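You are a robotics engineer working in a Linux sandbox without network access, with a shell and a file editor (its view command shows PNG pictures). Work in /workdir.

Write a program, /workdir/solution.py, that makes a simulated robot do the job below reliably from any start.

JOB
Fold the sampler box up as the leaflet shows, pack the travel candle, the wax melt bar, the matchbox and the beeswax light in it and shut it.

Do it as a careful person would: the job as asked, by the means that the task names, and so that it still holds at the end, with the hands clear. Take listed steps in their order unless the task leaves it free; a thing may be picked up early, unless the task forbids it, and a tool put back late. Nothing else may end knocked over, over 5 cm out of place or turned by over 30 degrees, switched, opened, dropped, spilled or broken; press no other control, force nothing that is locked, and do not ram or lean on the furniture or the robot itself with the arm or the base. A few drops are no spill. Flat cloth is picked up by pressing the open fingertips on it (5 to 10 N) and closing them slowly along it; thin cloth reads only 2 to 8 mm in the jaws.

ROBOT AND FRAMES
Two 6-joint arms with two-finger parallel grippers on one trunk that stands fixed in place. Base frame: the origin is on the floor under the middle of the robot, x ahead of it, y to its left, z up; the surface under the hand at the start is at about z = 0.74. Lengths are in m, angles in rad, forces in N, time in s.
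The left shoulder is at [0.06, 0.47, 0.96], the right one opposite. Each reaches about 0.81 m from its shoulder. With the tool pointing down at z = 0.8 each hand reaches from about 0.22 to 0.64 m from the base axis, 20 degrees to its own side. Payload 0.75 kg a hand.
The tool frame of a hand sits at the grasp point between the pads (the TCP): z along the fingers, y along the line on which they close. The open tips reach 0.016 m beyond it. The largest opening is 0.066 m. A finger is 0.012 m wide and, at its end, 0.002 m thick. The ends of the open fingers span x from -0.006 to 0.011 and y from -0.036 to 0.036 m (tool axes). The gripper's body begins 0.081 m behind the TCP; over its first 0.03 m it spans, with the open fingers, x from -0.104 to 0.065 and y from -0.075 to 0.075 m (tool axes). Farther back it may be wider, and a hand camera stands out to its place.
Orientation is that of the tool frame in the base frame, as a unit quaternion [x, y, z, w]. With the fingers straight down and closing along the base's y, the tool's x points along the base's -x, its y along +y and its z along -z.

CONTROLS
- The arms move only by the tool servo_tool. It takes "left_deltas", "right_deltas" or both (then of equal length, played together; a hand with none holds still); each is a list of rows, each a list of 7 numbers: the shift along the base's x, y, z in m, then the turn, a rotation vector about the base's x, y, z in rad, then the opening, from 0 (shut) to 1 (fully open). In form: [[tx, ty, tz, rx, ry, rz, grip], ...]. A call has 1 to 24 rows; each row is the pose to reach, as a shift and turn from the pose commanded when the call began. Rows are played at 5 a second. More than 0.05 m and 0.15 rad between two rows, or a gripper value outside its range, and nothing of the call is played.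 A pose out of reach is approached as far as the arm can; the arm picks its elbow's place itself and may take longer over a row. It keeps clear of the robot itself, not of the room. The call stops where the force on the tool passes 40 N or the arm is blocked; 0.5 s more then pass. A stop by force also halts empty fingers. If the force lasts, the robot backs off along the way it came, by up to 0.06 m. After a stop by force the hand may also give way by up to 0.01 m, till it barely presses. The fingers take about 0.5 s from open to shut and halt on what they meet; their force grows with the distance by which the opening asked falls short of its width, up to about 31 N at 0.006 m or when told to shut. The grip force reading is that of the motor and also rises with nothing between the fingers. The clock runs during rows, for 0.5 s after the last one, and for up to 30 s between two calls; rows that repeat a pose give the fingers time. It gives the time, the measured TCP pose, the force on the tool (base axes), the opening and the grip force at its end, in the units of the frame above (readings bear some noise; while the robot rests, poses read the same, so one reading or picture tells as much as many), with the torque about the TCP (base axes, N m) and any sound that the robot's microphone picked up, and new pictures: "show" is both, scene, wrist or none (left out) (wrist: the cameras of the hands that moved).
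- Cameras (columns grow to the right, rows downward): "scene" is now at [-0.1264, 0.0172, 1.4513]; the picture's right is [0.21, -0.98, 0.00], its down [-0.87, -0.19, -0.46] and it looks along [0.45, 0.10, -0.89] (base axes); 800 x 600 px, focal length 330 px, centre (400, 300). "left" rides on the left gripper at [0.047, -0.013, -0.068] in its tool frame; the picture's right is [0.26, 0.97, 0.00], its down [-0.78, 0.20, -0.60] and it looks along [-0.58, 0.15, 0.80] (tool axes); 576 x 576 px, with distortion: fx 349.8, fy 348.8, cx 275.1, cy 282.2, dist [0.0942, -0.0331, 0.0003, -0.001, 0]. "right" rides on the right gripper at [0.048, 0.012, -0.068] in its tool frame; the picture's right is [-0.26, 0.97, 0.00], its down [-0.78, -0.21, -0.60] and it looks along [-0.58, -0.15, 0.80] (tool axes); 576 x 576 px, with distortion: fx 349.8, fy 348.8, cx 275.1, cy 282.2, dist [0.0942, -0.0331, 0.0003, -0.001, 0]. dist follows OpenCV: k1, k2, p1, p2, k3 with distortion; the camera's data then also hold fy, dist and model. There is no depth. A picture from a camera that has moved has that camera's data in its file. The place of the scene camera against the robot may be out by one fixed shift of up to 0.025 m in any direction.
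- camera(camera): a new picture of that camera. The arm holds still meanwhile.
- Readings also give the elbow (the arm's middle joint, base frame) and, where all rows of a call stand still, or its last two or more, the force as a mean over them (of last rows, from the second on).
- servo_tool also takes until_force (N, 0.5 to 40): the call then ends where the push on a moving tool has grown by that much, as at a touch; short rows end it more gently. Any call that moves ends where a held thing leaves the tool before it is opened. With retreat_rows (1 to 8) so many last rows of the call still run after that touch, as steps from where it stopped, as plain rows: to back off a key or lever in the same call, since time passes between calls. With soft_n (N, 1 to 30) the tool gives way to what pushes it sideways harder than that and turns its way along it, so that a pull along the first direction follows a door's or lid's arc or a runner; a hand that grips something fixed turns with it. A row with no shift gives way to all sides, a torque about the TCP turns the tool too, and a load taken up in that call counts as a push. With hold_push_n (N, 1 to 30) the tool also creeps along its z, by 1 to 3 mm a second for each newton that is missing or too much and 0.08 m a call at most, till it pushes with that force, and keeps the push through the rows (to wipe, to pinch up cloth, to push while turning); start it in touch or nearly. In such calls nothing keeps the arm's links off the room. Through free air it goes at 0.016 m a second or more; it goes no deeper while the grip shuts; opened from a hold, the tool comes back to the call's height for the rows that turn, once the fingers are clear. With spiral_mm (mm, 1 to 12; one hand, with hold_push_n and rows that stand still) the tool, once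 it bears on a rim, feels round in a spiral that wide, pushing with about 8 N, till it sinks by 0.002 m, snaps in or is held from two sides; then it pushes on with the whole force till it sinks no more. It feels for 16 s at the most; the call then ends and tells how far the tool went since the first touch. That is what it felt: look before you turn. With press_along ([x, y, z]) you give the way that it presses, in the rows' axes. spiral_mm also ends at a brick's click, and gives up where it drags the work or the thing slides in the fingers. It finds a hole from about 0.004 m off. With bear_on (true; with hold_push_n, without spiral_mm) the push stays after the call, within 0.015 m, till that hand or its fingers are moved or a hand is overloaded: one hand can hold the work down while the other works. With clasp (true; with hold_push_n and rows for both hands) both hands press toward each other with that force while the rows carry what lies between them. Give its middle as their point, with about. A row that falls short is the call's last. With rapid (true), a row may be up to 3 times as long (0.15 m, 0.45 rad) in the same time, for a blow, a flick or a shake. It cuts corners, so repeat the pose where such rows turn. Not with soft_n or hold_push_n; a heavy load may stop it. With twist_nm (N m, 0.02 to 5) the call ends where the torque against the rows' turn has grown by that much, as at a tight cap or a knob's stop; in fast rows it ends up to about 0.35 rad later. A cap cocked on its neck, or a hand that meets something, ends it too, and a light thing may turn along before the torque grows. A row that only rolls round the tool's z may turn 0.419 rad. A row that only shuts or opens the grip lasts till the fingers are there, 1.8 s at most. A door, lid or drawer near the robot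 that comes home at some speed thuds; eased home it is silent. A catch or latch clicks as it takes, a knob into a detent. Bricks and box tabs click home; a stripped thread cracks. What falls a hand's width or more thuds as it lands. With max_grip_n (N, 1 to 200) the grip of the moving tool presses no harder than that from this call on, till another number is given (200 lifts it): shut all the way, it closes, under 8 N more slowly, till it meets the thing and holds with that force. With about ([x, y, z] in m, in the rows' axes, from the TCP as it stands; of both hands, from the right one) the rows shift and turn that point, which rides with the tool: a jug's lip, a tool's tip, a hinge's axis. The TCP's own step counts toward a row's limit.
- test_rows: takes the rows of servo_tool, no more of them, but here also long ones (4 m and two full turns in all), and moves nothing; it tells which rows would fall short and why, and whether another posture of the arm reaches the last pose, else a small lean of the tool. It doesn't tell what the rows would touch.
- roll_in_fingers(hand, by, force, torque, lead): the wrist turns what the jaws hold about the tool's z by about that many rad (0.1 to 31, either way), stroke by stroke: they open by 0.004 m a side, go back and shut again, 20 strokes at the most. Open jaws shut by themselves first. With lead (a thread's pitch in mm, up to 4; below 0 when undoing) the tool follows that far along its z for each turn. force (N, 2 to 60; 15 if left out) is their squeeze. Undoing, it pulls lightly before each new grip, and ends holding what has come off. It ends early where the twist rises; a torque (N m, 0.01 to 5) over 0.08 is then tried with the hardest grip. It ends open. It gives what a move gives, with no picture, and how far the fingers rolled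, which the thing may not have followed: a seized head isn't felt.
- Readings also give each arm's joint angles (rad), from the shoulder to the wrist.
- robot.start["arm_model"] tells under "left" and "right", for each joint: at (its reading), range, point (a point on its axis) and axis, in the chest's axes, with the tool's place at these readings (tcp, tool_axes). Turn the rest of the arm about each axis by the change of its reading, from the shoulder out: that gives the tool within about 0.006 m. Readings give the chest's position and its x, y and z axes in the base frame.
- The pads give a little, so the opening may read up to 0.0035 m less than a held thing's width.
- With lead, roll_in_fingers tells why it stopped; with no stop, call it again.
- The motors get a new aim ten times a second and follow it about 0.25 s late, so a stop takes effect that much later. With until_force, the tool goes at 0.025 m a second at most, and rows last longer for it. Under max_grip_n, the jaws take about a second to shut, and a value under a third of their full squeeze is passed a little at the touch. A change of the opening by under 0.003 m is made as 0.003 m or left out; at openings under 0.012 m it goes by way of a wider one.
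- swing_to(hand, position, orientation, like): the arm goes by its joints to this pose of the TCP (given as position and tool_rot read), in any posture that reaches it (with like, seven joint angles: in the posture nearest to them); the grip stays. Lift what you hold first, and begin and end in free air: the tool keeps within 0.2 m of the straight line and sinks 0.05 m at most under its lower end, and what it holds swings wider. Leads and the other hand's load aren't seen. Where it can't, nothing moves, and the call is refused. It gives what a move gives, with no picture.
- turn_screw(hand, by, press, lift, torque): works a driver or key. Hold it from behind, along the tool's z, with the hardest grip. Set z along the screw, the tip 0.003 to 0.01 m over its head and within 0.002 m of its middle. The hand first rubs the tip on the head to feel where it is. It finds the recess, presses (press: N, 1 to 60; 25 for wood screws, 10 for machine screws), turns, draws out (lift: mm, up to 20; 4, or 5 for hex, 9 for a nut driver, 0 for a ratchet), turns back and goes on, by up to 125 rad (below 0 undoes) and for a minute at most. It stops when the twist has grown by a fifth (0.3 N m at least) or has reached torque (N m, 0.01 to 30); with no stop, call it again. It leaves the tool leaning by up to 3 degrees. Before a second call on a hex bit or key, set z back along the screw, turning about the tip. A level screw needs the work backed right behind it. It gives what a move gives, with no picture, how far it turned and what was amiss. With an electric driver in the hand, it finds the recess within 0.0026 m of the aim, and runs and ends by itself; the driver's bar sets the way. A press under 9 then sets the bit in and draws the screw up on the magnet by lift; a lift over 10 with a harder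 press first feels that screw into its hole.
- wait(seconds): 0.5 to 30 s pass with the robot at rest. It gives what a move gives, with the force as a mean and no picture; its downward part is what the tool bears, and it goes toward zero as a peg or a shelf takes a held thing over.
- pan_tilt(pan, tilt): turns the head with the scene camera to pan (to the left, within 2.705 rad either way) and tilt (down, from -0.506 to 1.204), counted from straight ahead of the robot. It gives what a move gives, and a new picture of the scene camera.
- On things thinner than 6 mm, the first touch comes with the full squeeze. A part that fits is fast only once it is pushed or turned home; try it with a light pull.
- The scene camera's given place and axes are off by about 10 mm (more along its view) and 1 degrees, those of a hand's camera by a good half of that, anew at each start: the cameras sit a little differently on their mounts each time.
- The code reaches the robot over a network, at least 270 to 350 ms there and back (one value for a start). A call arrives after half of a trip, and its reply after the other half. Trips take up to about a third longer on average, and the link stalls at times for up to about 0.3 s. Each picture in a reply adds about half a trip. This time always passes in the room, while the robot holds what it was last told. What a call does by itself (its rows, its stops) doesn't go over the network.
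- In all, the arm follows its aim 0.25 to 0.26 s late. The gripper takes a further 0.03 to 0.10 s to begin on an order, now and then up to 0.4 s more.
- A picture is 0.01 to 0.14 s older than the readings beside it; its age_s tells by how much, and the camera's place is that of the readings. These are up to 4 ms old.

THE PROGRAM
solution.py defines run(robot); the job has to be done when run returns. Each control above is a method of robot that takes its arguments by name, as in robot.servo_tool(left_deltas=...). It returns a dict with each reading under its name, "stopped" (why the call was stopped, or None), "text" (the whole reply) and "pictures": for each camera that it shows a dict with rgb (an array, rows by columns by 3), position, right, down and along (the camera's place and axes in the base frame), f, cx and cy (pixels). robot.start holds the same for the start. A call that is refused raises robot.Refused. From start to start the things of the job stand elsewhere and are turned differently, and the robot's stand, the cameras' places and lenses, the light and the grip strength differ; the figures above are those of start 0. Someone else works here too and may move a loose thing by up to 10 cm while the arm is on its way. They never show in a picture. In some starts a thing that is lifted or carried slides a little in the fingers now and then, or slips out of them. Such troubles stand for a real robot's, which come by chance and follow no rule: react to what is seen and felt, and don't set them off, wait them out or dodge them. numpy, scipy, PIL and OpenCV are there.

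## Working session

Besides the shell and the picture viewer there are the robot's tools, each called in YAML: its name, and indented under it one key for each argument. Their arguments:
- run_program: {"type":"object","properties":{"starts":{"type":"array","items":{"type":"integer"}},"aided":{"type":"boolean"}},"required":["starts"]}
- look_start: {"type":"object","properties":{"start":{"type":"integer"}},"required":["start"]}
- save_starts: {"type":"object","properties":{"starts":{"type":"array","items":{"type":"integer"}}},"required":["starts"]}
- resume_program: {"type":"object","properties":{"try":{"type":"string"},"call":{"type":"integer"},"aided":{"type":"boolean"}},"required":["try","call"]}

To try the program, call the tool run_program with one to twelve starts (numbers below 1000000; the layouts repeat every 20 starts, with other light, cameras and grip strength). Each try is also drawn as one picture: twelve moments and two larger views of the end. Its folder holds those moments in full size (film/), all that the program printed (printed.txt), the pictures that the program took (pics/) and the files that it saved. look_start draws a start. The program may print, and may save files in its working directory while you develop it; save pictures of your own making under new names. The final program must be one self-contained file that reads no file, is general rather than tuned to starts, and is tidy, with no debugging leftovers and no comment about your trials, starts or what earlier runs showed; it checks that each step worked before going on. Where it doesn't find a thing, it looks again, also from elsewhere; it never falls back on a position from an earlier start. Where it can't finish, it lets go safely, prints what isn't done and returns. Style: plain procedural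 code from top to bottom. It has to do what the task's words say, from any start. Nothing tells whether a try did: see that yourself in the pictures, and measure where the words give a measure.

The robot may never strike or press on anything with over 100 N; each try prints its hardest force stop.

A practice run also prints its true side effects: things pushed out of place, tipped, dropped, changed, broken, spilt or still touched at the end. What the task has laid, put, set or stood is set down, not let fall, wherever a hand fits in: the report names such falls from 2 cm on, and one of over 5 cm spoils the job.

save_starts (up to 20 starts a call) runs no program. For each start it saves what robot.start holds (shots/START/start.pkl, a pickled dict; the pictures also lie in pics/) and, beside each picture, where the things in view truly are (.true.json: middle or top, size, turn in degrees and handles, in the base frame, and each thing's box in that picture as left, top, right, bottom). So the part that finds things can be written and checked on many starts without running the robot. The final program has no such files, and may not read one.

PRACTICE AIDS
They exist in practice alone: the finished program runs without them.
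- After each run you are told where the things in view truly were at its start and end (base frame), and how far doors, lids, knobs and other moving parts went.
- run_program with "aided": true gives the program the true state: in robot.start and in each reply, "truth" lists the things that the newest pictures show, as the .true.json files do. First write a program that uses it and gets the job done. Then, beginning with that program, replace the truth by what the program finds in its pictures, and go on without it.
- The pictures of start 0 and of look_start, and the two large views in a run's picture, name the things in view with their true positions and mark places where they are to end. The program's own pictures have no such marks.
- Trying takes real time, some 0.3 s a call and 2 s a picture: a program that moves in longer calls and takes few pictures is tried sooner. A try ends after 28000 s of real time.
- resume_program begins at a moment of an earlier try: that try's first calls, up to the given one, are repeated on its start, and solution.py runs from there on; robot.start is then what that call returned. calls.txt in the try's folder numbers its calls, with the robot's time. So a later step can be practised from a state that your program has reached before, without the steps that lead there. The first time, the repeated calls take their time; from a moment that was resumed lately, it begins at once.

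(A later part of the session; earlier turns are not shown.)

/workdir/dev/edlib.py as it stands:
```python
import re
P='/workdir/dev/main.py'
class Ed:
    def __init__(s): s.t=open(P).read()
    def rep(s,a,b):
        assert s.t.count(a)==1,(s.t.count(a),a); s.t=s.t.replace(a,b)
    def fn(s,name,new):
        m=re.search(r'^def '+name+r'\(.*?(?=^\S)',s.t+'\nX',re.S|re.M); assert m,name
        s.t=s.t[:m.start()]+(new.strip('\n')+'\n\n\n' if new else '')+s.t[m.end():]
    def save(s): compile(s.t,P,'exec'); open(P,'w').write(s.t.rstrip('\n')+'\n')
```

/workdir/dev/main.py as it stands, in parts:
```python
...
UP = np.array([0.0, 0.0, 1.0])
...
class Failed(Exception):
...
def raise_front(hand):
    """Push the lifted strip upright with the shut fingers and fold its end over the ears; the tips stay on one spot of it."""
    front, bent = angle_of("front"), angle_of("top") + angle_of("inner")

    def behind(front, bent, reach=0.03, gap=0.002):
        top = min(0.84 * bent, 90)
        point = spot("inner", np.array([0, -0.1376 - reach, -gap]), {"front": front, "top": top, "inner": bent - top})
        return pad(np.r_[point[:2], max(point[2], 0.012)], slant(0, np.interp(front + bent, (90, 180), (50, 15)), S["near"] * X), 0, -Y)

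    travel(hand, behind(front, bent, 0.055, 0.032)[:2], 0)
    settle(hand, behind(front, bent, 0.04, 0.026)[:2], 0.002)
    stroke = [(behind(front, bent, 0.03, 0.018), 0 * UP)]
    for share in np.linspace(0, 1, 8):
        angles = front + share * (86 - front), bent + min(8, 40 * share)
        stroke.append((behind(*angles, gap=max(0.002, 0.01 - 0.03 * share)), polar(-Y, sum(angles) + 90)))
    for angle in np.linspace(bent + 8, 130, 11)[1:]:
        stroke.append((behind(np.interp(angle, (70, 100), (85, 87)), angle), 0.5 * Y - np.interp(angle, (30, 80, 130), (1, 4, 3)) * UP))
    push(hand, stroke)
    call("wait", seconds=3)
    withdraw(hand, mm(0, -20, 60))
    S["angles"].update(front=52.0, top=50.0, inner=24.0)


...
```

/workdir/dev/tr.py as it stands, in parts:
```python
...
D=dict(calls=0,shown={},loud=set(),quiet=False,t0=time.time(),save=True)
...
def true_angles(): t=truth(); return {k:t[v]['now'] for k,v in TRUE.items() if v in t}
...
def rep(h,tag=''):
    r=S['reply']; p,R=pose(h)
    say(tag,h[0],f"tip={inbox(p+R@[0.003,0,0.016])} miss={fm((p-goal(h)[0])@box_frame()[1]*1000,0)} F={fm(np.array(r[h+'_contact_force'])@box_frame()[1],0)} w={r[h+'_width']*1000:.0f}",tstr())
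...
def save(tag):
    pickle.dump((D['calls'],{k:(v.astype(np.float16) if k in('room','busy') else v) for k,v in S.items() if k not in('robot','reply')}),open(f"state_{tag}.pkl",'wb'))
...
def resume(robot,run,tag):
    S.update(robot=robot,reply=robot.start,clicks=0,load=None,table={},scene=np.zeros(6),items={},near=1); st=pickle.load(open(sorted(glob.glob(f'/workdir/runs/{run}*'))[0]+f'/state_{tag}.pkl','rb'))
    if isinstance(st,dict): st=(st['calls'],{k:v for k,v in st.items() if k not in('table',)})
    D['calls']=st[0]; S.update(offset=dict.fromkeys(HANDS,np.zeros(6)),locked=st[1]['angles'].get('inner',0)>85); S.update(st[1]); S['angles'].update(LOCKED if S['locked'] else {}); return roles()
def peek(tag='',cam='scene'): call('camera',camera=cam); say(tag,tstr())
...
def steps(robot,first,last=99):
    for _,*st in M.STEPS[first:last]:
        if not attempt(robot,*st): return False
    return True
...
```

```bash
cd /workdir; ls runs/100_start12/pics/*right.png | head -14 | xargs -n1 basename | tr '\n' ' '; python - <<'EOF'
import cv2,glob,numpy as np
fs=sorted(glob.glob('/workdir/runs/100_start12/pics/*right.png'))
ims=[(255*(cv2.imread(fs[k])/255.)**0.7).astype(np.uint8) for k in (6,7,8,9)]
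ims=[cv2.resize(im,None,fx=0.8,fy=0.8,interpolation=cv2.INTER_AREA) for im in ims]
cv2.imwrite('/workdir/pics/m.png',np.vstack([np.hstack(ims[:2]),np.hstack(ims[2:])]))
EOF
```

```text
322_right.png 333_right.png 342_right.png 347_right.png 349_right.png 351_right.png 353_right.png 355_right.png 359_right.png 366_right.png 368_right.png 370_right.png 372_right.png 374_right.png 
```

View /workdir/pics/m.png

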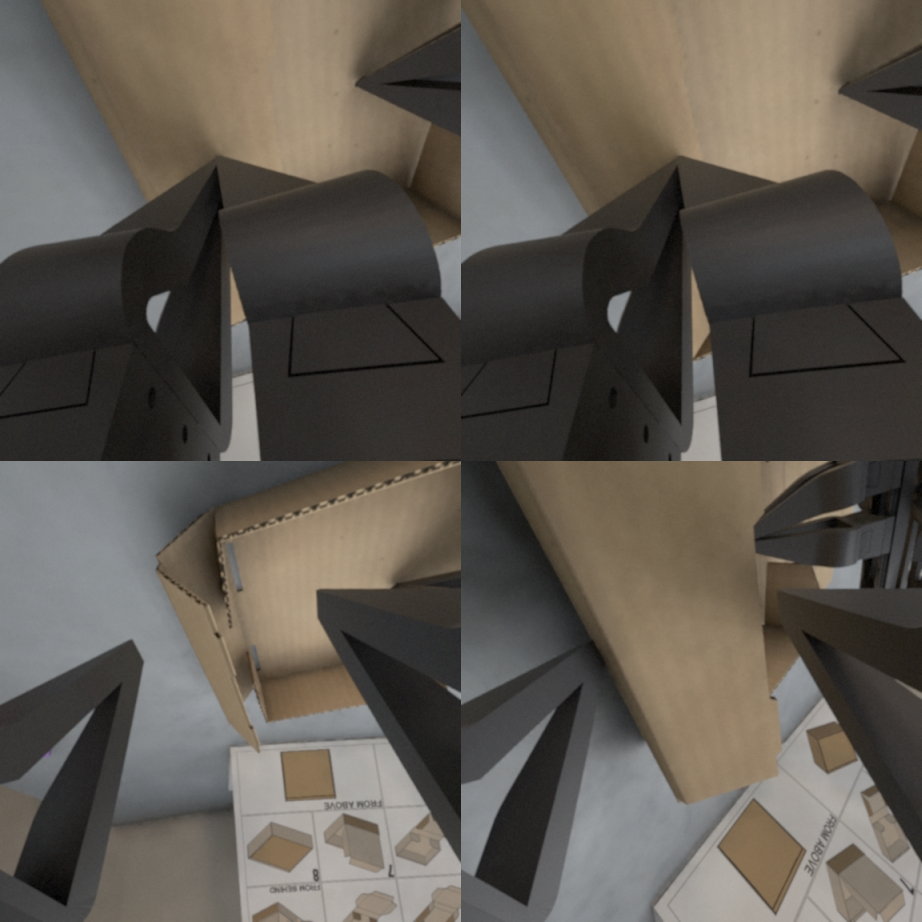

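```bash
cd /workdir/dev; cp main.py main_twohand.py; cp main_v5.py main.py; cat > e6.py <<'EOF'
from edlib import *
e=Ed()
e.rep('''    for angle in np.linspace(bent + 8, 130, 11)[1:]:
        stroke.append((behind(np.interp(angle, (70, 100), (85, 87)), angle), 0.5 * Y - np.interp(angle, (30, 80, 130), (1, 4, 3)) * UP))
''','''    keys = np.array([(86, bent + 8, 1, 0), (84, max(45, bent + 8), 1, 0.5), (74, 75, 0.5, 1.5), (64, 102, 0, 2), (86, 108, 1, 2), (87, 126, 0.5, 2.5)])
    for front, bent, inward, down in np.vstack([np.linspace(a, b, 5)[1:] for a, b in zip(keys, keys[1:])]):
        stroke.append((behind(front, bent), inward * Y - down * UP))
''')
e.save()
EOF
python e6.py; cd ..; cat > solution.py <<'EOF'
import sys; sys.path.insert(0,'/workdir/dev')
from tr import *
@guarded
def run(robot):
    f,b,n=resume(robot,'097_start12','262'); D.update(loud={'roll','go','raise_front'},chunk=4,force=34,camera='scene',quiet=True); M.TRIES=1
    print(steps(robot,8,9)); peek(); print(true_angles())
EOF
```

```text
(no output)
```

resume_program:
  try: "097_start12"
  call: 262
  aided: true

```text
start 12: the program ran to its end; ended at 761 s after 90 calls; force stops 0; side effects: none; picture: runs/102_start12/film.png
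truly, at the start (base frame, m): sampler box middle [0.407, 0.041, 0.741], turned -4.0 degrees; travel candle middle [0.35, -0.4, 0.75], turned -133.0 degrees; sampler box inside top [0.407, 0.042, 0.743], turned -4.0 degrees; wax melt bar middle [0.498, -0.362, 0.749], turned 61.0 degrees; matchbox middle [0.311, -0.269, 0.748], turned -139.0 degrees; beeswax light middle [0.536, 0.482, 0.749], turned 92.0 degrees; sampler box left side middle [0.296, 0.049, 0.741], turned to 0.0 degrees (shut 90.0, open 0.0); sampler box left back ear middle [0.304, 0.154, 0.741], turned to 0.0 degrees (shut 90.0, open 0.0); sampler box back wall middle [0.415, 0.147, 0.741], turned to -0.0 degrees (shut 90.0, open 0.0); sampler box left front ear middle [0.289, -0.059, 0.741], turned to -0.0 degrees (shut 90.0, open 0.0); sampler box front wall middle [0.399, -0.065, 0.741], turned to -0.0 degrees (shut 90.0, open 0.0); sampler box left lid wing middle [0.321, 0.258, 0.741], turned to 0.0 degrees (shut 90.0, open 0.0); sampler box lid middle [0.422, 0.247, 0.741], turned to 0.0 degrees (shut 90.0, open 0.0); sampler box right side middle [0.518, 0.033, 0.741], turned to 0.0 degrees (shut 90.0, open 0.0); sampler box right back ear middle [0.525, 0.138, 0.741], turned to 0.0 degrees (shut 90.0, open 0.0); sampler box wall top middle [0.397, -0.093, 0.741], turned to -0.0 degrees (shut 90.0, open 0.0)
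truly, at the end (base frame, m): sampler box middle [0.41, 0.013, 0.742], turned 0.0 degrees; travel candle middle [0.35, -0.4, 0.75], turned -133.0 degrees; sampler box inside top [0.41, 0.015, 0.743], turned 0.0 degrees; wax melt bar middle [0.498, -0.362, 0.749], turned 61.0 degrees; matchbox middle [0.434, -0.45, 0.748], turned -177.0 degrees; beeswax light middle [0.536, 0.482, 0.749], turned 92.0 degrees; sampler box left front ear middle [0.35, -0.069, 0.769], turned to 83.4 degrees (shut 90.0, open 0.0); sampler box inner wall middle [0.41, -0.077, 0.797], turned to 70.1 degrees (shut 90.0, open 0.0); sampler box left side middle [0.321, 0.013, 0.766], turned to 84.8 degrees (shut 90.0, open 0.0); sampler box wall top middle [0.41, -0.099, 0.784], turned to 33.3 degrees (shut 90.0, open 0.0); sampler box front wall middle [0.41, -0.083, 0.761], turned to 52.2 degrees (shut 90.0, open 0.0); sampler box lid flap middle [0.408, 0.317, 0.742], turned to 0.3 degrees (shut 90.0, open 0.0); sampler box lid middle [0.409, 0.221, 0.741], turned to 0.0 degrees (shut 90.0, open 0.0); sampler box left lid wing middle [0.308, 0.223, 0.742], turned to 0.3 degrees (shut 90.0, open 0.0); sampler box right lid wing middle [0.51, 0.224, 0.742], turned to 0.4 degrees (shut 90.0, open 0.0); sampler box left back ear middle [0.348, 0.096, 0.768], turned to 80.1 degrees (shut 90.0, open 0.0)
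truly, parts that move: sampler box left side turns from 90 (shut) to 0 (open) degrees: 0 at the start, 0 to 87.9 on the way, 84.8 at the end; sampler box left back ear turns from 90 (shut) to 0 (open) degrees: 0 at the start, 0 to 80.7 on the way, 80.1 at the end; sampler box back wall turns from 90 (shut) to 0 (open) degrees: -0 at the start, -1.5 to 1 on the way, -0 at the end; sampler box left front ear turns from 90 (shut) to 0 (open) degrees: -0 at the start, -0 to 98.5 on the way, 83.4 at the end; sampler box front wall turns from 90 (shut) to 0 (open) degrees: -0 at the start, -0.1 to 91.6 on the way, 52.2 at the end; sampler box left lid wing turns from 90 (shut) to 0 (open) degrees: 0 at the start, 0 to 0.3 on the way, 0.3 at the end; sampler box lid turns from 90 (shut) to 0 (open) degrees: 0 at the start, -0.5 to 0 on the way, 0 at the end; sampler box right side turns from 90 (shut) to 0 (open) degrees: 0 at the start, 0 to 87.9 on the way, 84 at the end
lock front: the front wall has sprung open
False
{'front': 52.2, 'top': 33.3, 'inner': 70.1, 'lid': 0.0, 'flap': 0.3, ('wing', 1): 0.4, ('side', -1): 84.8, ('front ear', -1): 83.4, ('back ear', -1): 80.1, ('wing', -1): 0.3}
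```

```bash
cd /workdir; cut -c1-160 runs/102_start12/trace.txt | tail -n +4
```

```text
#292 look r 0.89 r=(-0 -0 0) d=(0 -1 1) front=27/26 top=0/9 inner=13/2 T:side-=83 box=(410 22 0 0) 
#296 raise_front r tip=(-5 -135 66) miss=(1 -1 -2) F=(0 -1 -4) w=0 T:front=46 top=13 inner=3
#298 raise_front r tip=(-5 -90 86) miss=(1 -1 -1) F=(-5 -5 3) w=0 T:front=78 top=15 fear-=87
#300 raise_front r tip=(-5 -69 84) miss=(2 -2 1) F=(-5 -6 2) w=0 T:front=91 top=18 inner=6 fear+=91 fear-=92
#302 raise_front r tip=(-4 -66 78) miss=(2 -0 5) F=(-6 -7 6) w=0 T:top=25 inner=10 fear+=94
#304 raise_front r tip=(-3 -68 70) miss=(3 2 10) F=(-6 -8 8) w=0 T:top=32 fear+=97 side-=82 fear-=95
#306 raise_front r tip=(-1 -57 59) miss=(6 -5 11) F=(-6 -14 13) w=0 T:top=50 inner=37 fear+=102 fear-=98
#308 raise_front r tip=(0 -49 52) miss=(8 1 16) F=(0 -3 15) w=0 T:top=42 inner=66 fear+=98 fear-=96
#310 raise_front r tip=(-3 -49 40) miss=(4 2 7) F=(4 4 7) w=0 T:front=87 top=52 inner=74 fear+=89 side-=85 fear-=89
#314 look r 0.90 r=(-1 -0 -0) d=(-2 1 -0) front=51/52 top=34/28 inner=37/42 T:fear-=84 
#318 roll r tip=(-5 -76 59) miss=(1 -2 -2) F=(-1 -2 -4) w=66 T:front=65 fear+=88 fear-=85
#320 roll r tip=(-5 -63 63) miss=(2 -2 -1) F=(-5 -7 2) w=66 T:front=85 side-=83 fear-=89
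#322 go r tip=(-6 -62 47) miss=(1 0 3) F=(-6 -5 3) w=41 T:front=90 top=39 inner=57 fear+=92 fear-=92
#324 go r tip=(-5 -62 42) miss=(2 1 5) F=(-6 -9 5) w=39 T:top=44 inner=70 fear+=94 fear-=94
#326 go r tip=(-5 -64 37) miss=(3 3 10) F=(-7 -9 7) w=35 T:inner=85
#328 STOP stopped in row 5 (right hand): the held thing left the tool; the comma
#330 go r tip=(-6 -75 14) miss=(1 -1 -1) F=(-4 -3 4) w=27 T:top=48 inner=109 side+=87 fear+=90 side-=87 fear-=90 box=(410 18 0 0)
#332 go r tip=(-5 -79 10) miss=(-0 -1 -5) F=(9 10 -3) w=17 T:inner=119
#334 go r tip=(-7 -85 10) miss=(-1 -1 -5) F=(8 10 -0) w=8 T:top=58 inner=121 box=(410 15 2 0) tilt=1
#336 go r tip=(-6 -85 11) miss=(-1 -1 -4) F=(5 7 0) w=8 T: box=(410 15 2 0) tilt=1
#338 go r tip=(-7 -86 7) miss=(2 2 6) F=(5 6 4) w=8 T: box=(409 15 4 0) tilt=3
#340 go r tip=(-7 -86 5) miss=(2 4 7) F=(1 2 10) w=9 T:top=60 inner=119 box=(409 14 2 0) tilt=1
#342 go r tip=(-7 -86 4) miss=(2 3 6) F=(1 2 10) w=9 T: box=(409 14 2 0) tilt=1
#344 roll r tip=(-7 -87 4) miss=(0 -1 -0) F=(6 6 -3) w=49 T:front=64 top=33 inner=70 side+=84 fear+=88 side-=85 fear-=86 box=(409 8 1 0)
#346 roll r tip=(-7 -87 4) miss=(-0 -1 -0) F=(4 4 -2) w=66 T:front=52 fear-=84 box=(409 11 1 0)
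#351 look r 0.87 r=(0 0 -1) d=(2 10 -4) front=46/52 top=66/33 inner=40/70   !fear-=89/83
#351 lock front: the front wall has sprung open
#352  
#352 saved z
```

```bash
cd /workdir; ls; ls dev; wc -l dev/main.py; cat solution.py; diff dev/main.py dev/main_v5.py
```

```text
dev
pics
runs
shots
solution.py
start0
__pycache__
act.py
act_old.py
cal_093_start0.pkl
cal_093_start1.pkl
cal_093_start18.pkl
cal_096_start1.pkl
cal_096_start12.pkl
cal_096_start18.pkl
cal_096_start4.pkl
cal_096_start7.pkl
cal_096_start9.pkl
clear.py
common.py
core.py
dbg.py
dry.py
e2.py
e3.py
e4.py
e5.py
e6.py
ed1.py
edlib.py
ex.py
find.py
items.py
kin.py
last.sh
lg.py
main.py
main_twohand.py
main_v1.py
main_v2.py
main_v3.py
main_v4.py
main_v5.py
mont.py
mot.py
old
old2
ov.py
ref.pkl
t1.py
t10.py
t11.py
t12.py
t13.py
t14.py
t15.py
t16.py
t17.py
t18.py
t19.py
t2.py
t20.py
t21.py
t22.py
t23.py
t24.py
t25.py
t26.py
t27.py
t28.py
t29.py
t3.py
t30.py
t31.py
t32.py
t33.py
t34.py
t35.py
t36.py
t37.py
t38.py
t39.py
t4.py
t40.py
t41.py
t42.py
t43.py
t44.py
t45.py
t46.py
t47.py
t48.py
t49.py
t5.py
t50.py
t6.py
t7.py
t8.py
t9.py
tr.py
vis.py
1809 dev/main.py
import sys; sys.path.insert(0,'/workdir/dev')
from tr import *
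@guarded
def run(robot):
    f,b,n=resume(robot,'097_start12','262'); D.update(loud={'roll','go','raise_front'},chunk=4,force=34,camera='scene',quiet=True); M.TRIES=1
    print(steps(robot,8,9)); peek(); print(true_angles())
1107,1109c1107,1108
<     keys = np.array([(86, bent + 8, 1, 0), (84, max(45, bent + 8), 1, 0.5), (74, 75, 0.5, 1.5), (64, 102, 0, 2), (86, 108, 1, 2), (87, 126, 0.5, 2.5)])
<     for front, bent, inward, down in np.vstack([np.linspace(a, b, 5)[1:] for a, b in zip(keys, keys[1:])]):
<         stroke.append((behind(front, bent), inward * Y - down * UP))
---
>     for angle in np.linspace(bent + 8, 130, 11)[1:]:
>         stroke.append((behind(np.interp(angle, (70, 100), (85, 87)), angle), 0.5 * Y - np.interp(angle, (30, 80, 130), (1, 4, 3)) * UP))
```

```bash
cd /workdir; sed -n 1,420p dev/main.py
```

```text
import re
from itertools import product

import numpy as np
import cv2
from scipy.optimize import least_squares
from scipy.spatial.transform import Rotation

HANDS = ("left", "right")
TABLE = 0.74
OPENING = 0.0659
DOWN = np.diag([-1.0, 1.0, -1.0])
UP = np.array([0.0, 0.0, 1.0])
JOINTS = [0, 1, 3, 4, 5, 6]
STIFFNESS = np.array([80.0, 220.0, 220.0, 15.0, 80.0, 12.0])
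S = {}


class Failed(Exception):
    """A step could not be done."""


# ---------------------------------------------------------------- geometry

def unit(v):
    v = np.asarray(v, float)
    return v / np.linalg.norm(v, axis=-1, keepdims=True)


def mm(*values):
    return np.array(values) / 1000


def rot(vector):
    return cv2.Rodrigues(np.asarray(vector, float))[0]


def rotvec(R):
    return Rotation.from_matrix(R).as_rotvec()


def turn(axis, degrees):
    return rot(unit(axis) * np.radians(degrees))


def wrap(angle, period=2 * np.pi):
    return (angle + period / 2) % period - period / 2


def bearing(way):
    return np.arctan2(way[1], way[0])


def tool(along, x_hint):
    """Tool orientation with the fingers pointing along a direction."""
    z = unit(along)
    x = unit(np.asarray(x_hint, float) - z * (z @ x_hint))
    return np.c_[x, np.cross(z, x), z]


# ---------------------------------------------------------------- arms

def shoulder(hand):
    return S["arm"][hand]["point"][0]


def forward(hand, q):
    """Tool position and axes, joint points and joint axes for six joint angles."""
    m = S["arm"][hand]
    R, t, points, axes = np.eye(3), np.zeros(3), [], []
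    for point, axis, angle in zip(m["point"], m["axis"], q - m["at"]):
        points.append(R @ point + t)
        axes.append(R @ axis)
        step = rot(axis * angle)
        t = t + R @ (point - step @ point)
        R = R @ step
    return R @ m["tcp"] + t, R @ m["axes"], np.array(points), np.array(axes)


def inverse(hand, q, p, R):
    """Joint angles near q for a tool pose, and how far they fall short."""
    low, high = S["arm"][hand]["range"].T
    for _ in range(40):
        p1, R1, points, axes = forward(hand, q)
        error = np.r_[p - p1, 0.2 * cv2.Rodrigues(R @ R1.T)[0].ravel()]
        if np.linalg.norm(error) < 5e-5:
            break
        jac = np.vstack([np.cross(axes, p1 - points).T, 0.2 * axes.T])
        step = jac.T @ np.linalg.solve(jac @ jac.T + 1e-5 * np.eye(6), error)
        q = np.clip(q + step * min(1.0, 0.25 / (np.abs(step).max() + 1e-12)), low, high)
    return q, np.linalg.norm(error)


def joint_lead(hand, q, side):
    """How far each joint's command has to lead it against friction and sag."""
    p, _, points, axes = forward(hand, q)
    lever = 0.4 * (points[1] + points[2]) + 0.35 * (points[2] + points[4]) + 0.45 * (points[4] + p) - 2.4 * points[1]
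    load = 9.81 * axes[1] @ np.cross(UP, lever)
    lead = side * np.array([0.003, 0.0085 + 0.0016 * abs(load), 0.009, 0.0032, 0.0055, 0.0033])
    lead[1] -= 0.0034 * load
    return lead


def joints(hand):
    """Measured joint angles, refined by the finer pose reading."""
    q = np.array(S["reply"][hand + "_joint angles"])[JOINTS]
    R = Rotation.from_quat(S["reply"][hand + "_tool_rot"]).as_matrix()
    return inverse(hand, q, np.array(S["reply"][hand + "_position"]), R)[0]


def true_pose(hand, q):
    """The tool's pose for some joint readings, set right by what the hand's camera has shown."""
    p, R = forward(hand, q + S["offset"][hand])[:2]
    return p + S["shift"][hand], S["twist"][hand] @ R


def pose(hand):
    """Where the tool is."""
    return true_pose(hand, joints(hand))


def goal(hand):
    """Where the tool was last sent."""
    return true_pose(hand, S["goal"][hand])


def solve(hand, q, p, R):
    q, short = inverse(hand, q + S["offset"][hand], p - S["shift"][hand], S["twist"][hand].T @ R)
    return q - S["offset"][hand], short


def pushing(hand, where, force, torque=np.zeros(3)):
    """Where to send the tool so that, held up at a pose, its fingertips push with a force and a torque."""
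    q = solve(hand, S["goal"][hand], *where[:2])[0]
    p, R, points, axes = forward(hand, q)
    return true_pose(hand, q + (np.cross(axes, p + 0.016 * R[:, 2] - points) @ force + axes @ torque) / STIFFNESS) + where[2:]


def call(name, **arguments):
    S["reply"] = {**S["reply"], **getattr(S["robot"], name)(**arguments)}
    S["clicks"] += S["reply"]["text"].count("click")
    return S["reply"]


def begin(robot):
    start = robot.start
    S.update(robot=robot, reply=start, clicks=0, arm={}, offset={}, shift={}, twist={}, goal={}, command={}, side={}, grip={},
             mount={}, given={}, holding={}, load=None, locked=False, table={}, scene=np.zeros(6), items={}, angles={}, box=np.zeros(3))
    chest = np.array(start["chest position"])
    for hand in HANDS:
        m = start["arm_model"][hand]
        S["arm"][hand] = dict(point=np.array(m["point"])[JOINTS] + chest, axis=unit(np.array(m["axis"])[JOINTS]),
                              at=np.array(m["at"])[JOINTS], range=np.array(m["range"])[JOINTS] + [0.04, -0.04],
                              tcp=np.array(m["tcp"]) + chest, axes=Rotation.from_matrix(np.array(m["tool_axes"]).T).as_matrix())
        S["offset"][hand], S["shift"][hand], S["twist"][hand] = np.zeros(6), np.zeros(3), np.eye(3)
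        S["grip"][hand] = min(1.0, start[hand + "_width"] / OPENING)
        anchor(hand, np.zeros(6))
        picture, (p, R) = start["pictures"][hand], pose(hand)
        S["given"][hand] = ((picture["position"] - p) @ R, R.T @ camera_axes(picture))


def camera_axes(picture):
    return Rotation.from_matrix(np.c_[picture["right"], picture["down"], picture["along"]]).as_matrix()


def anchor(hand, side):
    """Take the measured posture as the one that the present command stands for."""
    S["side"][hand] = side
    S["goal"][hand] = q = joints(hand)
    S["command"][hand] = q + joint_lead(hand, q, side)


def between(a, b, step=0.03):
    """Poses on the straight way from a to b, without a."""
    shift, vector = b[0] - a[0], rotvec(b[1] @ a[1].T)
    n = int(max(np.linalg.norm(shift) / step, np.linalg.norm(vector) / min(0.12, 8 * step))) + 1
    return [(a[0] + shift * k / n, rot(vector * k / n) @ a[1]) for k in range(1, n + 1)]


def plan(hand, path):
    """Joint commands for a path, each joint led by its friction in the way that it is about to go."""
    q = held = S["goal"][hand]
    side, grip, steps = S["side"][hand], S["grip"][hand], []
    for point in path:
        target, short = solve(hand, q, point[0], point[1])
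        if short > 0.002:
            raise Failed(f"the {hand} hand cannot reach {np.round(point[0], 3)}")
        moving = ((np.abs(target - held) > 0.0012) | ((target - held) * side > 0)) & (hand not in S["holding"])
        side, held = np.where(moving, np.sign(target - held), side), np.where(moving, target, held)
        if not steps:
            steps.append((q + joint_lead(hand, q, side), q, side, grip))
        q, grip = target, point[2] if len(point) > 2 else grip
        steps.append((q + joint_lead(hand, q, side), q, side, grip))
    return steps


def bridge(last, aims):
    """Rows, short enough for the controls, that lead from one set of joint commands to the next."""
    n = 1
    for hand, aim in aims.items():
        (p0, R0), (p1, R1) = forward(hand, last[hand][0])[:2], forward(hand, aim[0])[:2]
        n = max(n, 1 + int(max(np.linalg.norm(p1 - p0) / 0.046, np.linalg.norm(rotvec(R1 @ R0.T)) / 0.138,
                               np.abs(aim[0] - last[hand][0]).max() / 0.25)))
    return [{hand: (*[a + (b - a) * k for a, b in zip(last[hand][:2], aim)], *aim[2:]) for hand, aim in aims.items()}
            for k in np.arange(1, n + 1) / n]


def schedule(paths):
    """Rows in which the hands pass the points of their paths together."""
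    plans = {hand: plan(hand, path) for hand, path in paths.items()}
    last, rows = {hand: (S["command"][hand], S["goal"][hand]) for hand in plans}, []
    for index in range(max(len(steps) for steps in plans.values())):
        aims = {hand: steps[min(index, len(steps) - 1)] for hand, steps in plans.items()}
        rows, last = rows + bridge(last, aims), aims
    return rows


def drive(paths, touch=False, **options):
    """Play a path for one hand or both; with touch the arms may be left pressing on something.

    Card that slides from between the fingers does not end a path with touch; any other stop is a failure."""
    rows = schedule(paths)
    while rows:
        part, arguments = rows[:24], dict(options)
        for hand in paths:
            p0, R0 = forward(hand, S["command"][hand])[:2]
            deltas = arguments[hand + "_deltas"] = []
            for row in part:
                S["command"][hand], S["goal"][hand], S["side"][hand], S["grip"][hand] = row[hand]
                p, R = forward(hand, S["command"][hand])[:2]
                deltas.append([float(v) for v in (*(p - p0), *rotvec(R @ R0.T), S["grip"][hand])])
        stopped = call("servo_tool", **arguments)["stopped"]
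        if not stopped:
            rows = rows[24:]
            continue
        for hand in HANDS:
            anchor(hand, np.zeros(6))
        row = re.search(r"row (\d+).*held thing", stopped)
        if not (touch and row):
            raise Failed(f"the move was stopped: {stopped}")
        rows = rows[min(int(row[1]), len(part)) - 1:]
        rows = bridge({hand: (S["command"][hand], S["goal"][hand]) for hand in paths}, rows[0]) + rows[1:]
    if not touch:
        for hand in paths:
            anchor(hand, S["side"][hand])


def settle(hand, where, within=0.001):
    """Move through free air and correct what the arm missed."""
    for _ in range(4):
        drive({hand: between(goal(hand), where)})
        if np.linalg.norm(pose(hand)[0] - where[0]) < within:
            break


def shut_fingers(hand, force):
    drive({hand: [goal(hand) + (0,)] * 5}, touch=True, max_grip_n=force)


# ---------------------------------------------------------------- cameras

def project(view, points):
    """Pixels of points, for a view with its position p and axes R."""
    local = (np.asarray(points, float) - view["p"]) @ view["R"]
    depth = np.maximum(local[..., 2], 1e-3)
    x, y = local[..., 0] / depth, local[..., 1] / depth
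    k1, k2, p1, p2, k3 = view["dist"]
    r2 = np.minimum(x * x + y * y, 1.8)
    gain = 1 + r2 * (k1 + r2 * (k2 + r2 * k3))
    x, y = x * gain + 2 * p1 * x * y + p2 * (r2 + 2 * x * x), y * gain + p1 * (r2 + 2 * y * y) + 2 * p2 * x * y
    return np.stack([x, y], -1) * view["focal"] + view["centre"]


def make_view(picture):
    rgb = cv2.GaussianBlur(picture["rgb"].astype(np.float32), (0, 0), 0.7)
    return dict(rgb=picture["rgb"], light=np.log(rgb.mean(2) + 12), grey=rgb.mean(2),
                p=np.array(picture["position"], float), R=camera_axes(picture),
                focal=np.array([picture["f"], picture.get("fy", picture["f"])]), centre=np.array([picture["cx"], picture["cy"]]),
                dist=np.array(picture.get("dist", np.zeros(5)), float))


def sample(image, pixels, outside=0.0):
    if not pixels.size:
        return np.zeros(pixels.shape[:-1])
    grid = pixels.reshape(-1, *pixels.shape[-2:]).astype(np.float32)
    return cv2.remap(image, grid, None, cv2.INTER_LINEAR, borderValue=outside).reshape(pixels.shape[:-1])


def normals(view, points, along, outward):
    """Pixels of edge points and the edges' outward normals in the picture."""
    pixels = project(view, points)
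    tangent = project(view, points + 5e-4 * along) - pixels
    normal = unit(np.c_[tangent[:, 1], -tangent[:, 0]] + 1e-9)
    away = project(view, points + 5e-4 * outward) - pixels
    return pixels, normal * np.where((normal * away).sum(1) < 0, -1.0, 1.0)[:, None]


def peak(score, offsets, reach):
    """Offset and height of each row's best peak, nearer ones preferred."""
    rows = np.arange(len(score))
    best = np.clip((score * np.exp(-(offsets / (1.3 * reach)) ** 2)).argmax(1), 2, len(offsets) - 3)
    height = score[rows, best]
    weight = np.stack([np.maximum(score[rows, best + k] - 0.5 * height, 0) for k in range(-2, 3)], 1) + 1e-9
    return offsets[best] + 0.5 * (weight @ np.arange(-2, 3)) / weight.sum(1), height


def finger_outline(width):
    """Points, directions and outward hints along the silhouette of both fingertips, in tool axes."""
    rows = []
    for sign in (1, -1):
        y = width * 500
        for a, b, n in (([7.9, y + 2.1, 16], [13.2, y + 11.95, -9], 14), ([7.9, y, 16], [-2, y, 16], 7),
                        ([-2, y, 16], [-10.3, y + 2.1, -9], 14)):
            a, b = np.array(a) * [1, sign, 1], np.array(b) * [1, sign, 1]
            for point in np.linspace(a, b, n + 2)[1:-1]:
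                rows.append(np.r_[point / 1000, unit(b - a), unit(point - [3, sign * (y + 3), 4])])
    rows = np.array(rows)
    return rows[:, :3], rows[:, 3:6], rows[:, 6:]


def fit_mount(view, width):
    """The camera's place on the hand, from the fingertips in its picture (view in tool axes)."""
    points, along, outward = finger_outline(width)

    def moved(x):
        return dict(view, p=view["p"] + x[3:], R=rot(x[:3]) @ view["R"])

    def contrast(pixels, normal, gap):
        inner, outer = sample(view["light"], pixels - gap * normal), sample(view["light"], pixels + gap * normal)
        return np.clip(outer - inner, -0.2, 0.6) * (inner < np.log(110))

    grid = np.stack(np.meshgrid(*[np.arange(-0.018, 0.0181, 0.0012)] * 3), -1).reshape(-1, 3)
    pixels, normal = normals(view, points, along, outward)
    votes = contrast(project(view, points[None, ::2] - grid[:, None]), normal[::2], 4).sum(1)
    x = np.r_[0, 0, 0, grid[votes.argmax()]]
    for reach in (6, 4, 3, 2):
        pixels, normal = normals(moved(x), points, along, outward)
        offsets = np.arange(-reach - 1, reach + 1.1, 0.5)
        line = pixels[:, None] + normal[:, None] * offsets[:, None]
        offset, height = peak(sample(view["grey"], line + normal[:, None]) - sample(view["grey"], line - normal[:, None]), offsets, reach)
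        found, good = pixels + normal * offset[:, None], height > 8
        result = least_squares(lambda x: np.r_[((project(moved(x), points) - found) * normal).sum(1)[good], x[:3] / 0.015],
                               x, loss="soft_l1", f_scale=0.5, x_scale=0.01)
        x = result.x
    agree = (np.abs(result.fun[:-3]) < 0.7).sum() / len(points)
    return (moved(x)["p"], moved(x)["R"]), agree


def block(near, far):
    """Points along the edges of a block between two rectangles, each given as x from, x to, y from, y to and z in mm."""
    ends = [[(x0, y0, z), (x1, y0, z), (x1, y1, z), (x0, y1, z)] for x0, x1, y0, y1, z in (near, far)]
    return np.linspace(*np.array(ends) / 1000, 10).reshape(-1, 3)


FINGER = [block((-2, 7.9, 0, 2.1, 16), (-26, 22, 5, 28, -50)), block((-24, 24, 4, 25, -44), (-30, 30, 4, 25, -56)),
          block((-30, 30, 4, 25, -56), (-22, 22, 3, 24, -81))]
PALM = [block((-26, 26, -76, 76, -81), (-26, 26, -76, 76, -108)), block((-48, 28, -28, 28, -92), (-48, 28, -28, 28, -200)),
        block((26, 65, -24, 24, -76), (26, 65, -24, 24, -102)), block((-130, -48, -22, 22, -100), (-130, -48, -22, 22, -148))]


def arm_parts(hand, fingers_only=False):
    """Convex pieces that cover an arm, as points in the base frame."""
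    q, half = joints(hand), S["reply"][hand + "_width"] / 2
    p, R = true_pose(hand, q)
    parts = [(points + [0, half, 0]) * [1, s, 1] for points in FINGER for s in (1, -1)]
    if S["load"] and S["load"]["hand"] == hand:
        long, wide = 1000 * ITEMS[S["load"]["name"]]["radius"], 500 * S["load"]["width"]
        parts.append(block((-long, long, -wide, wide, -2), (-long, long, -wide, wide, 21)))
    parts = [p + points @ R.T for points in parts + ([] if fingers_only else PALM)]
    shoulder, elbow, wrist = forward(hand, q)[2][[1, 2, 4]]
    cube = block((-40, 40, -40, 40, -40), (-40, 40, -40, 40, 40))
    return parts + ([] if fingers_only else [np.vstack([cube + a, cube + b]) for a, b in ((shoulder, elbow), (elbow, wrist))])


def flatten(view, image, centre, half, step):
    """A picture as seen from above on the table's plane: rows go along x and columns along y."""
    ticks = np.arange(-half, half + 1) * step
    points = np.stack(np.meshgrid(centre[0] + ticks, centre[1] + ticks, [TABLE], indexing="ij"), -1)[:, :, 0]
    ahead = (points - view["p"]) @ view["R"][:, 2] > 0.6 * np.linalg.norm(points - view["p"], axis=-1)
    pixels = np.where(ahead[..., None], project(view, points), -9).astype(np.float32)
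    return cv2.remap(image.astype(np.float32), pixels, None, cv2.INTER_LINEAR)


def mark_arms(view, camera):
    """Note where the robot covers the picture."""
    mask = np.zeros(view["grey"].shape, np.uint8)
    for hand in HANDS:
        for points in arm_parts(hand, hand == camera):
            depth = (points - view["p"]) @ view["R"][:, 2]
            if (depth > 0.006).sum() > 2:
                outline = cv2.convexHull(np.clip(project(view, points[depth > 0.006]), -9000, 9000).astype(np.int32))
                cv2.fillConvexPoly(mask, outline, 1)
                margin = 4 if hand == camera else 3 + 0.008 * view["focal"][0] / max(depth.mean(), 0.08)
                cv2.polylines(mask, [outline], True, 1, int(2 * margin))
    view["arm"] = mask.astype(np.float32)


def add_tones(view, camera):
    """Note how much redder and bluer than the table each pixel is, and how much brighter than its surroundings."""
    level = np.log(cv2.GaussianBlur(view["rgb"].astype(np.float32), (0, 0), 0.9) + 8)
    red, blue, bright = level[..., 0] - level[..., 1], level[..., 2] - level[..., 1], level.mean(2)
    usable = (view["arm"] < 0.5) & (view["grey"] > 45)
    if camera not in S["table"]:
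        flat = flatten(view, np.dstack([red, blue, usable]), (0.46, 0), 120, 0.004)[75:165]
        flat = flat[flat[..., 2] > 0.99]
        warmth = flat[:, 0] - flat[:, 1]
        S["table"][camera] = np.median(flat[warmth < np.percentile(warmth, 10) + 0.1, :2], 0)
    small = cv2.resize(np.dstack([bright * usable, usable]), None, fx=0.125, fy=0.125, interpolation=cv2.INTER_AREA)
    small = cv2.GaussianBlur(small, (0, 0), 0.005 * view["focal"][0] / (view["p"][2] - TABLE))
    around = cv2.resize(small[..., 0] / (small[..., 1] + 1e-4), bright.shape[::-1])
    view.update(red=red - S["table"][camera][0], blue=blue - S["table"][camera][1], bright=bright - around)
    view["warm"] = view["red"] - view["blue"]


def likeness(view, name):
    """From 1 where a pixel has the colour of a thing to -1 where it has not, and 0 where the picture cannot tell."""
    red, blue, bright = view["red"], view["blue"], view["bright"]
    margin = {
        "box": np.minimum(red - blue - 0.25, -blue - 0.6 * red - 0.03) / 0.08,
        "table": np.minimum(0.075 - np.hypot(red, blue), 0.4 * (0.25 - np.abs(bright + 0.05))) / 0.02,
```

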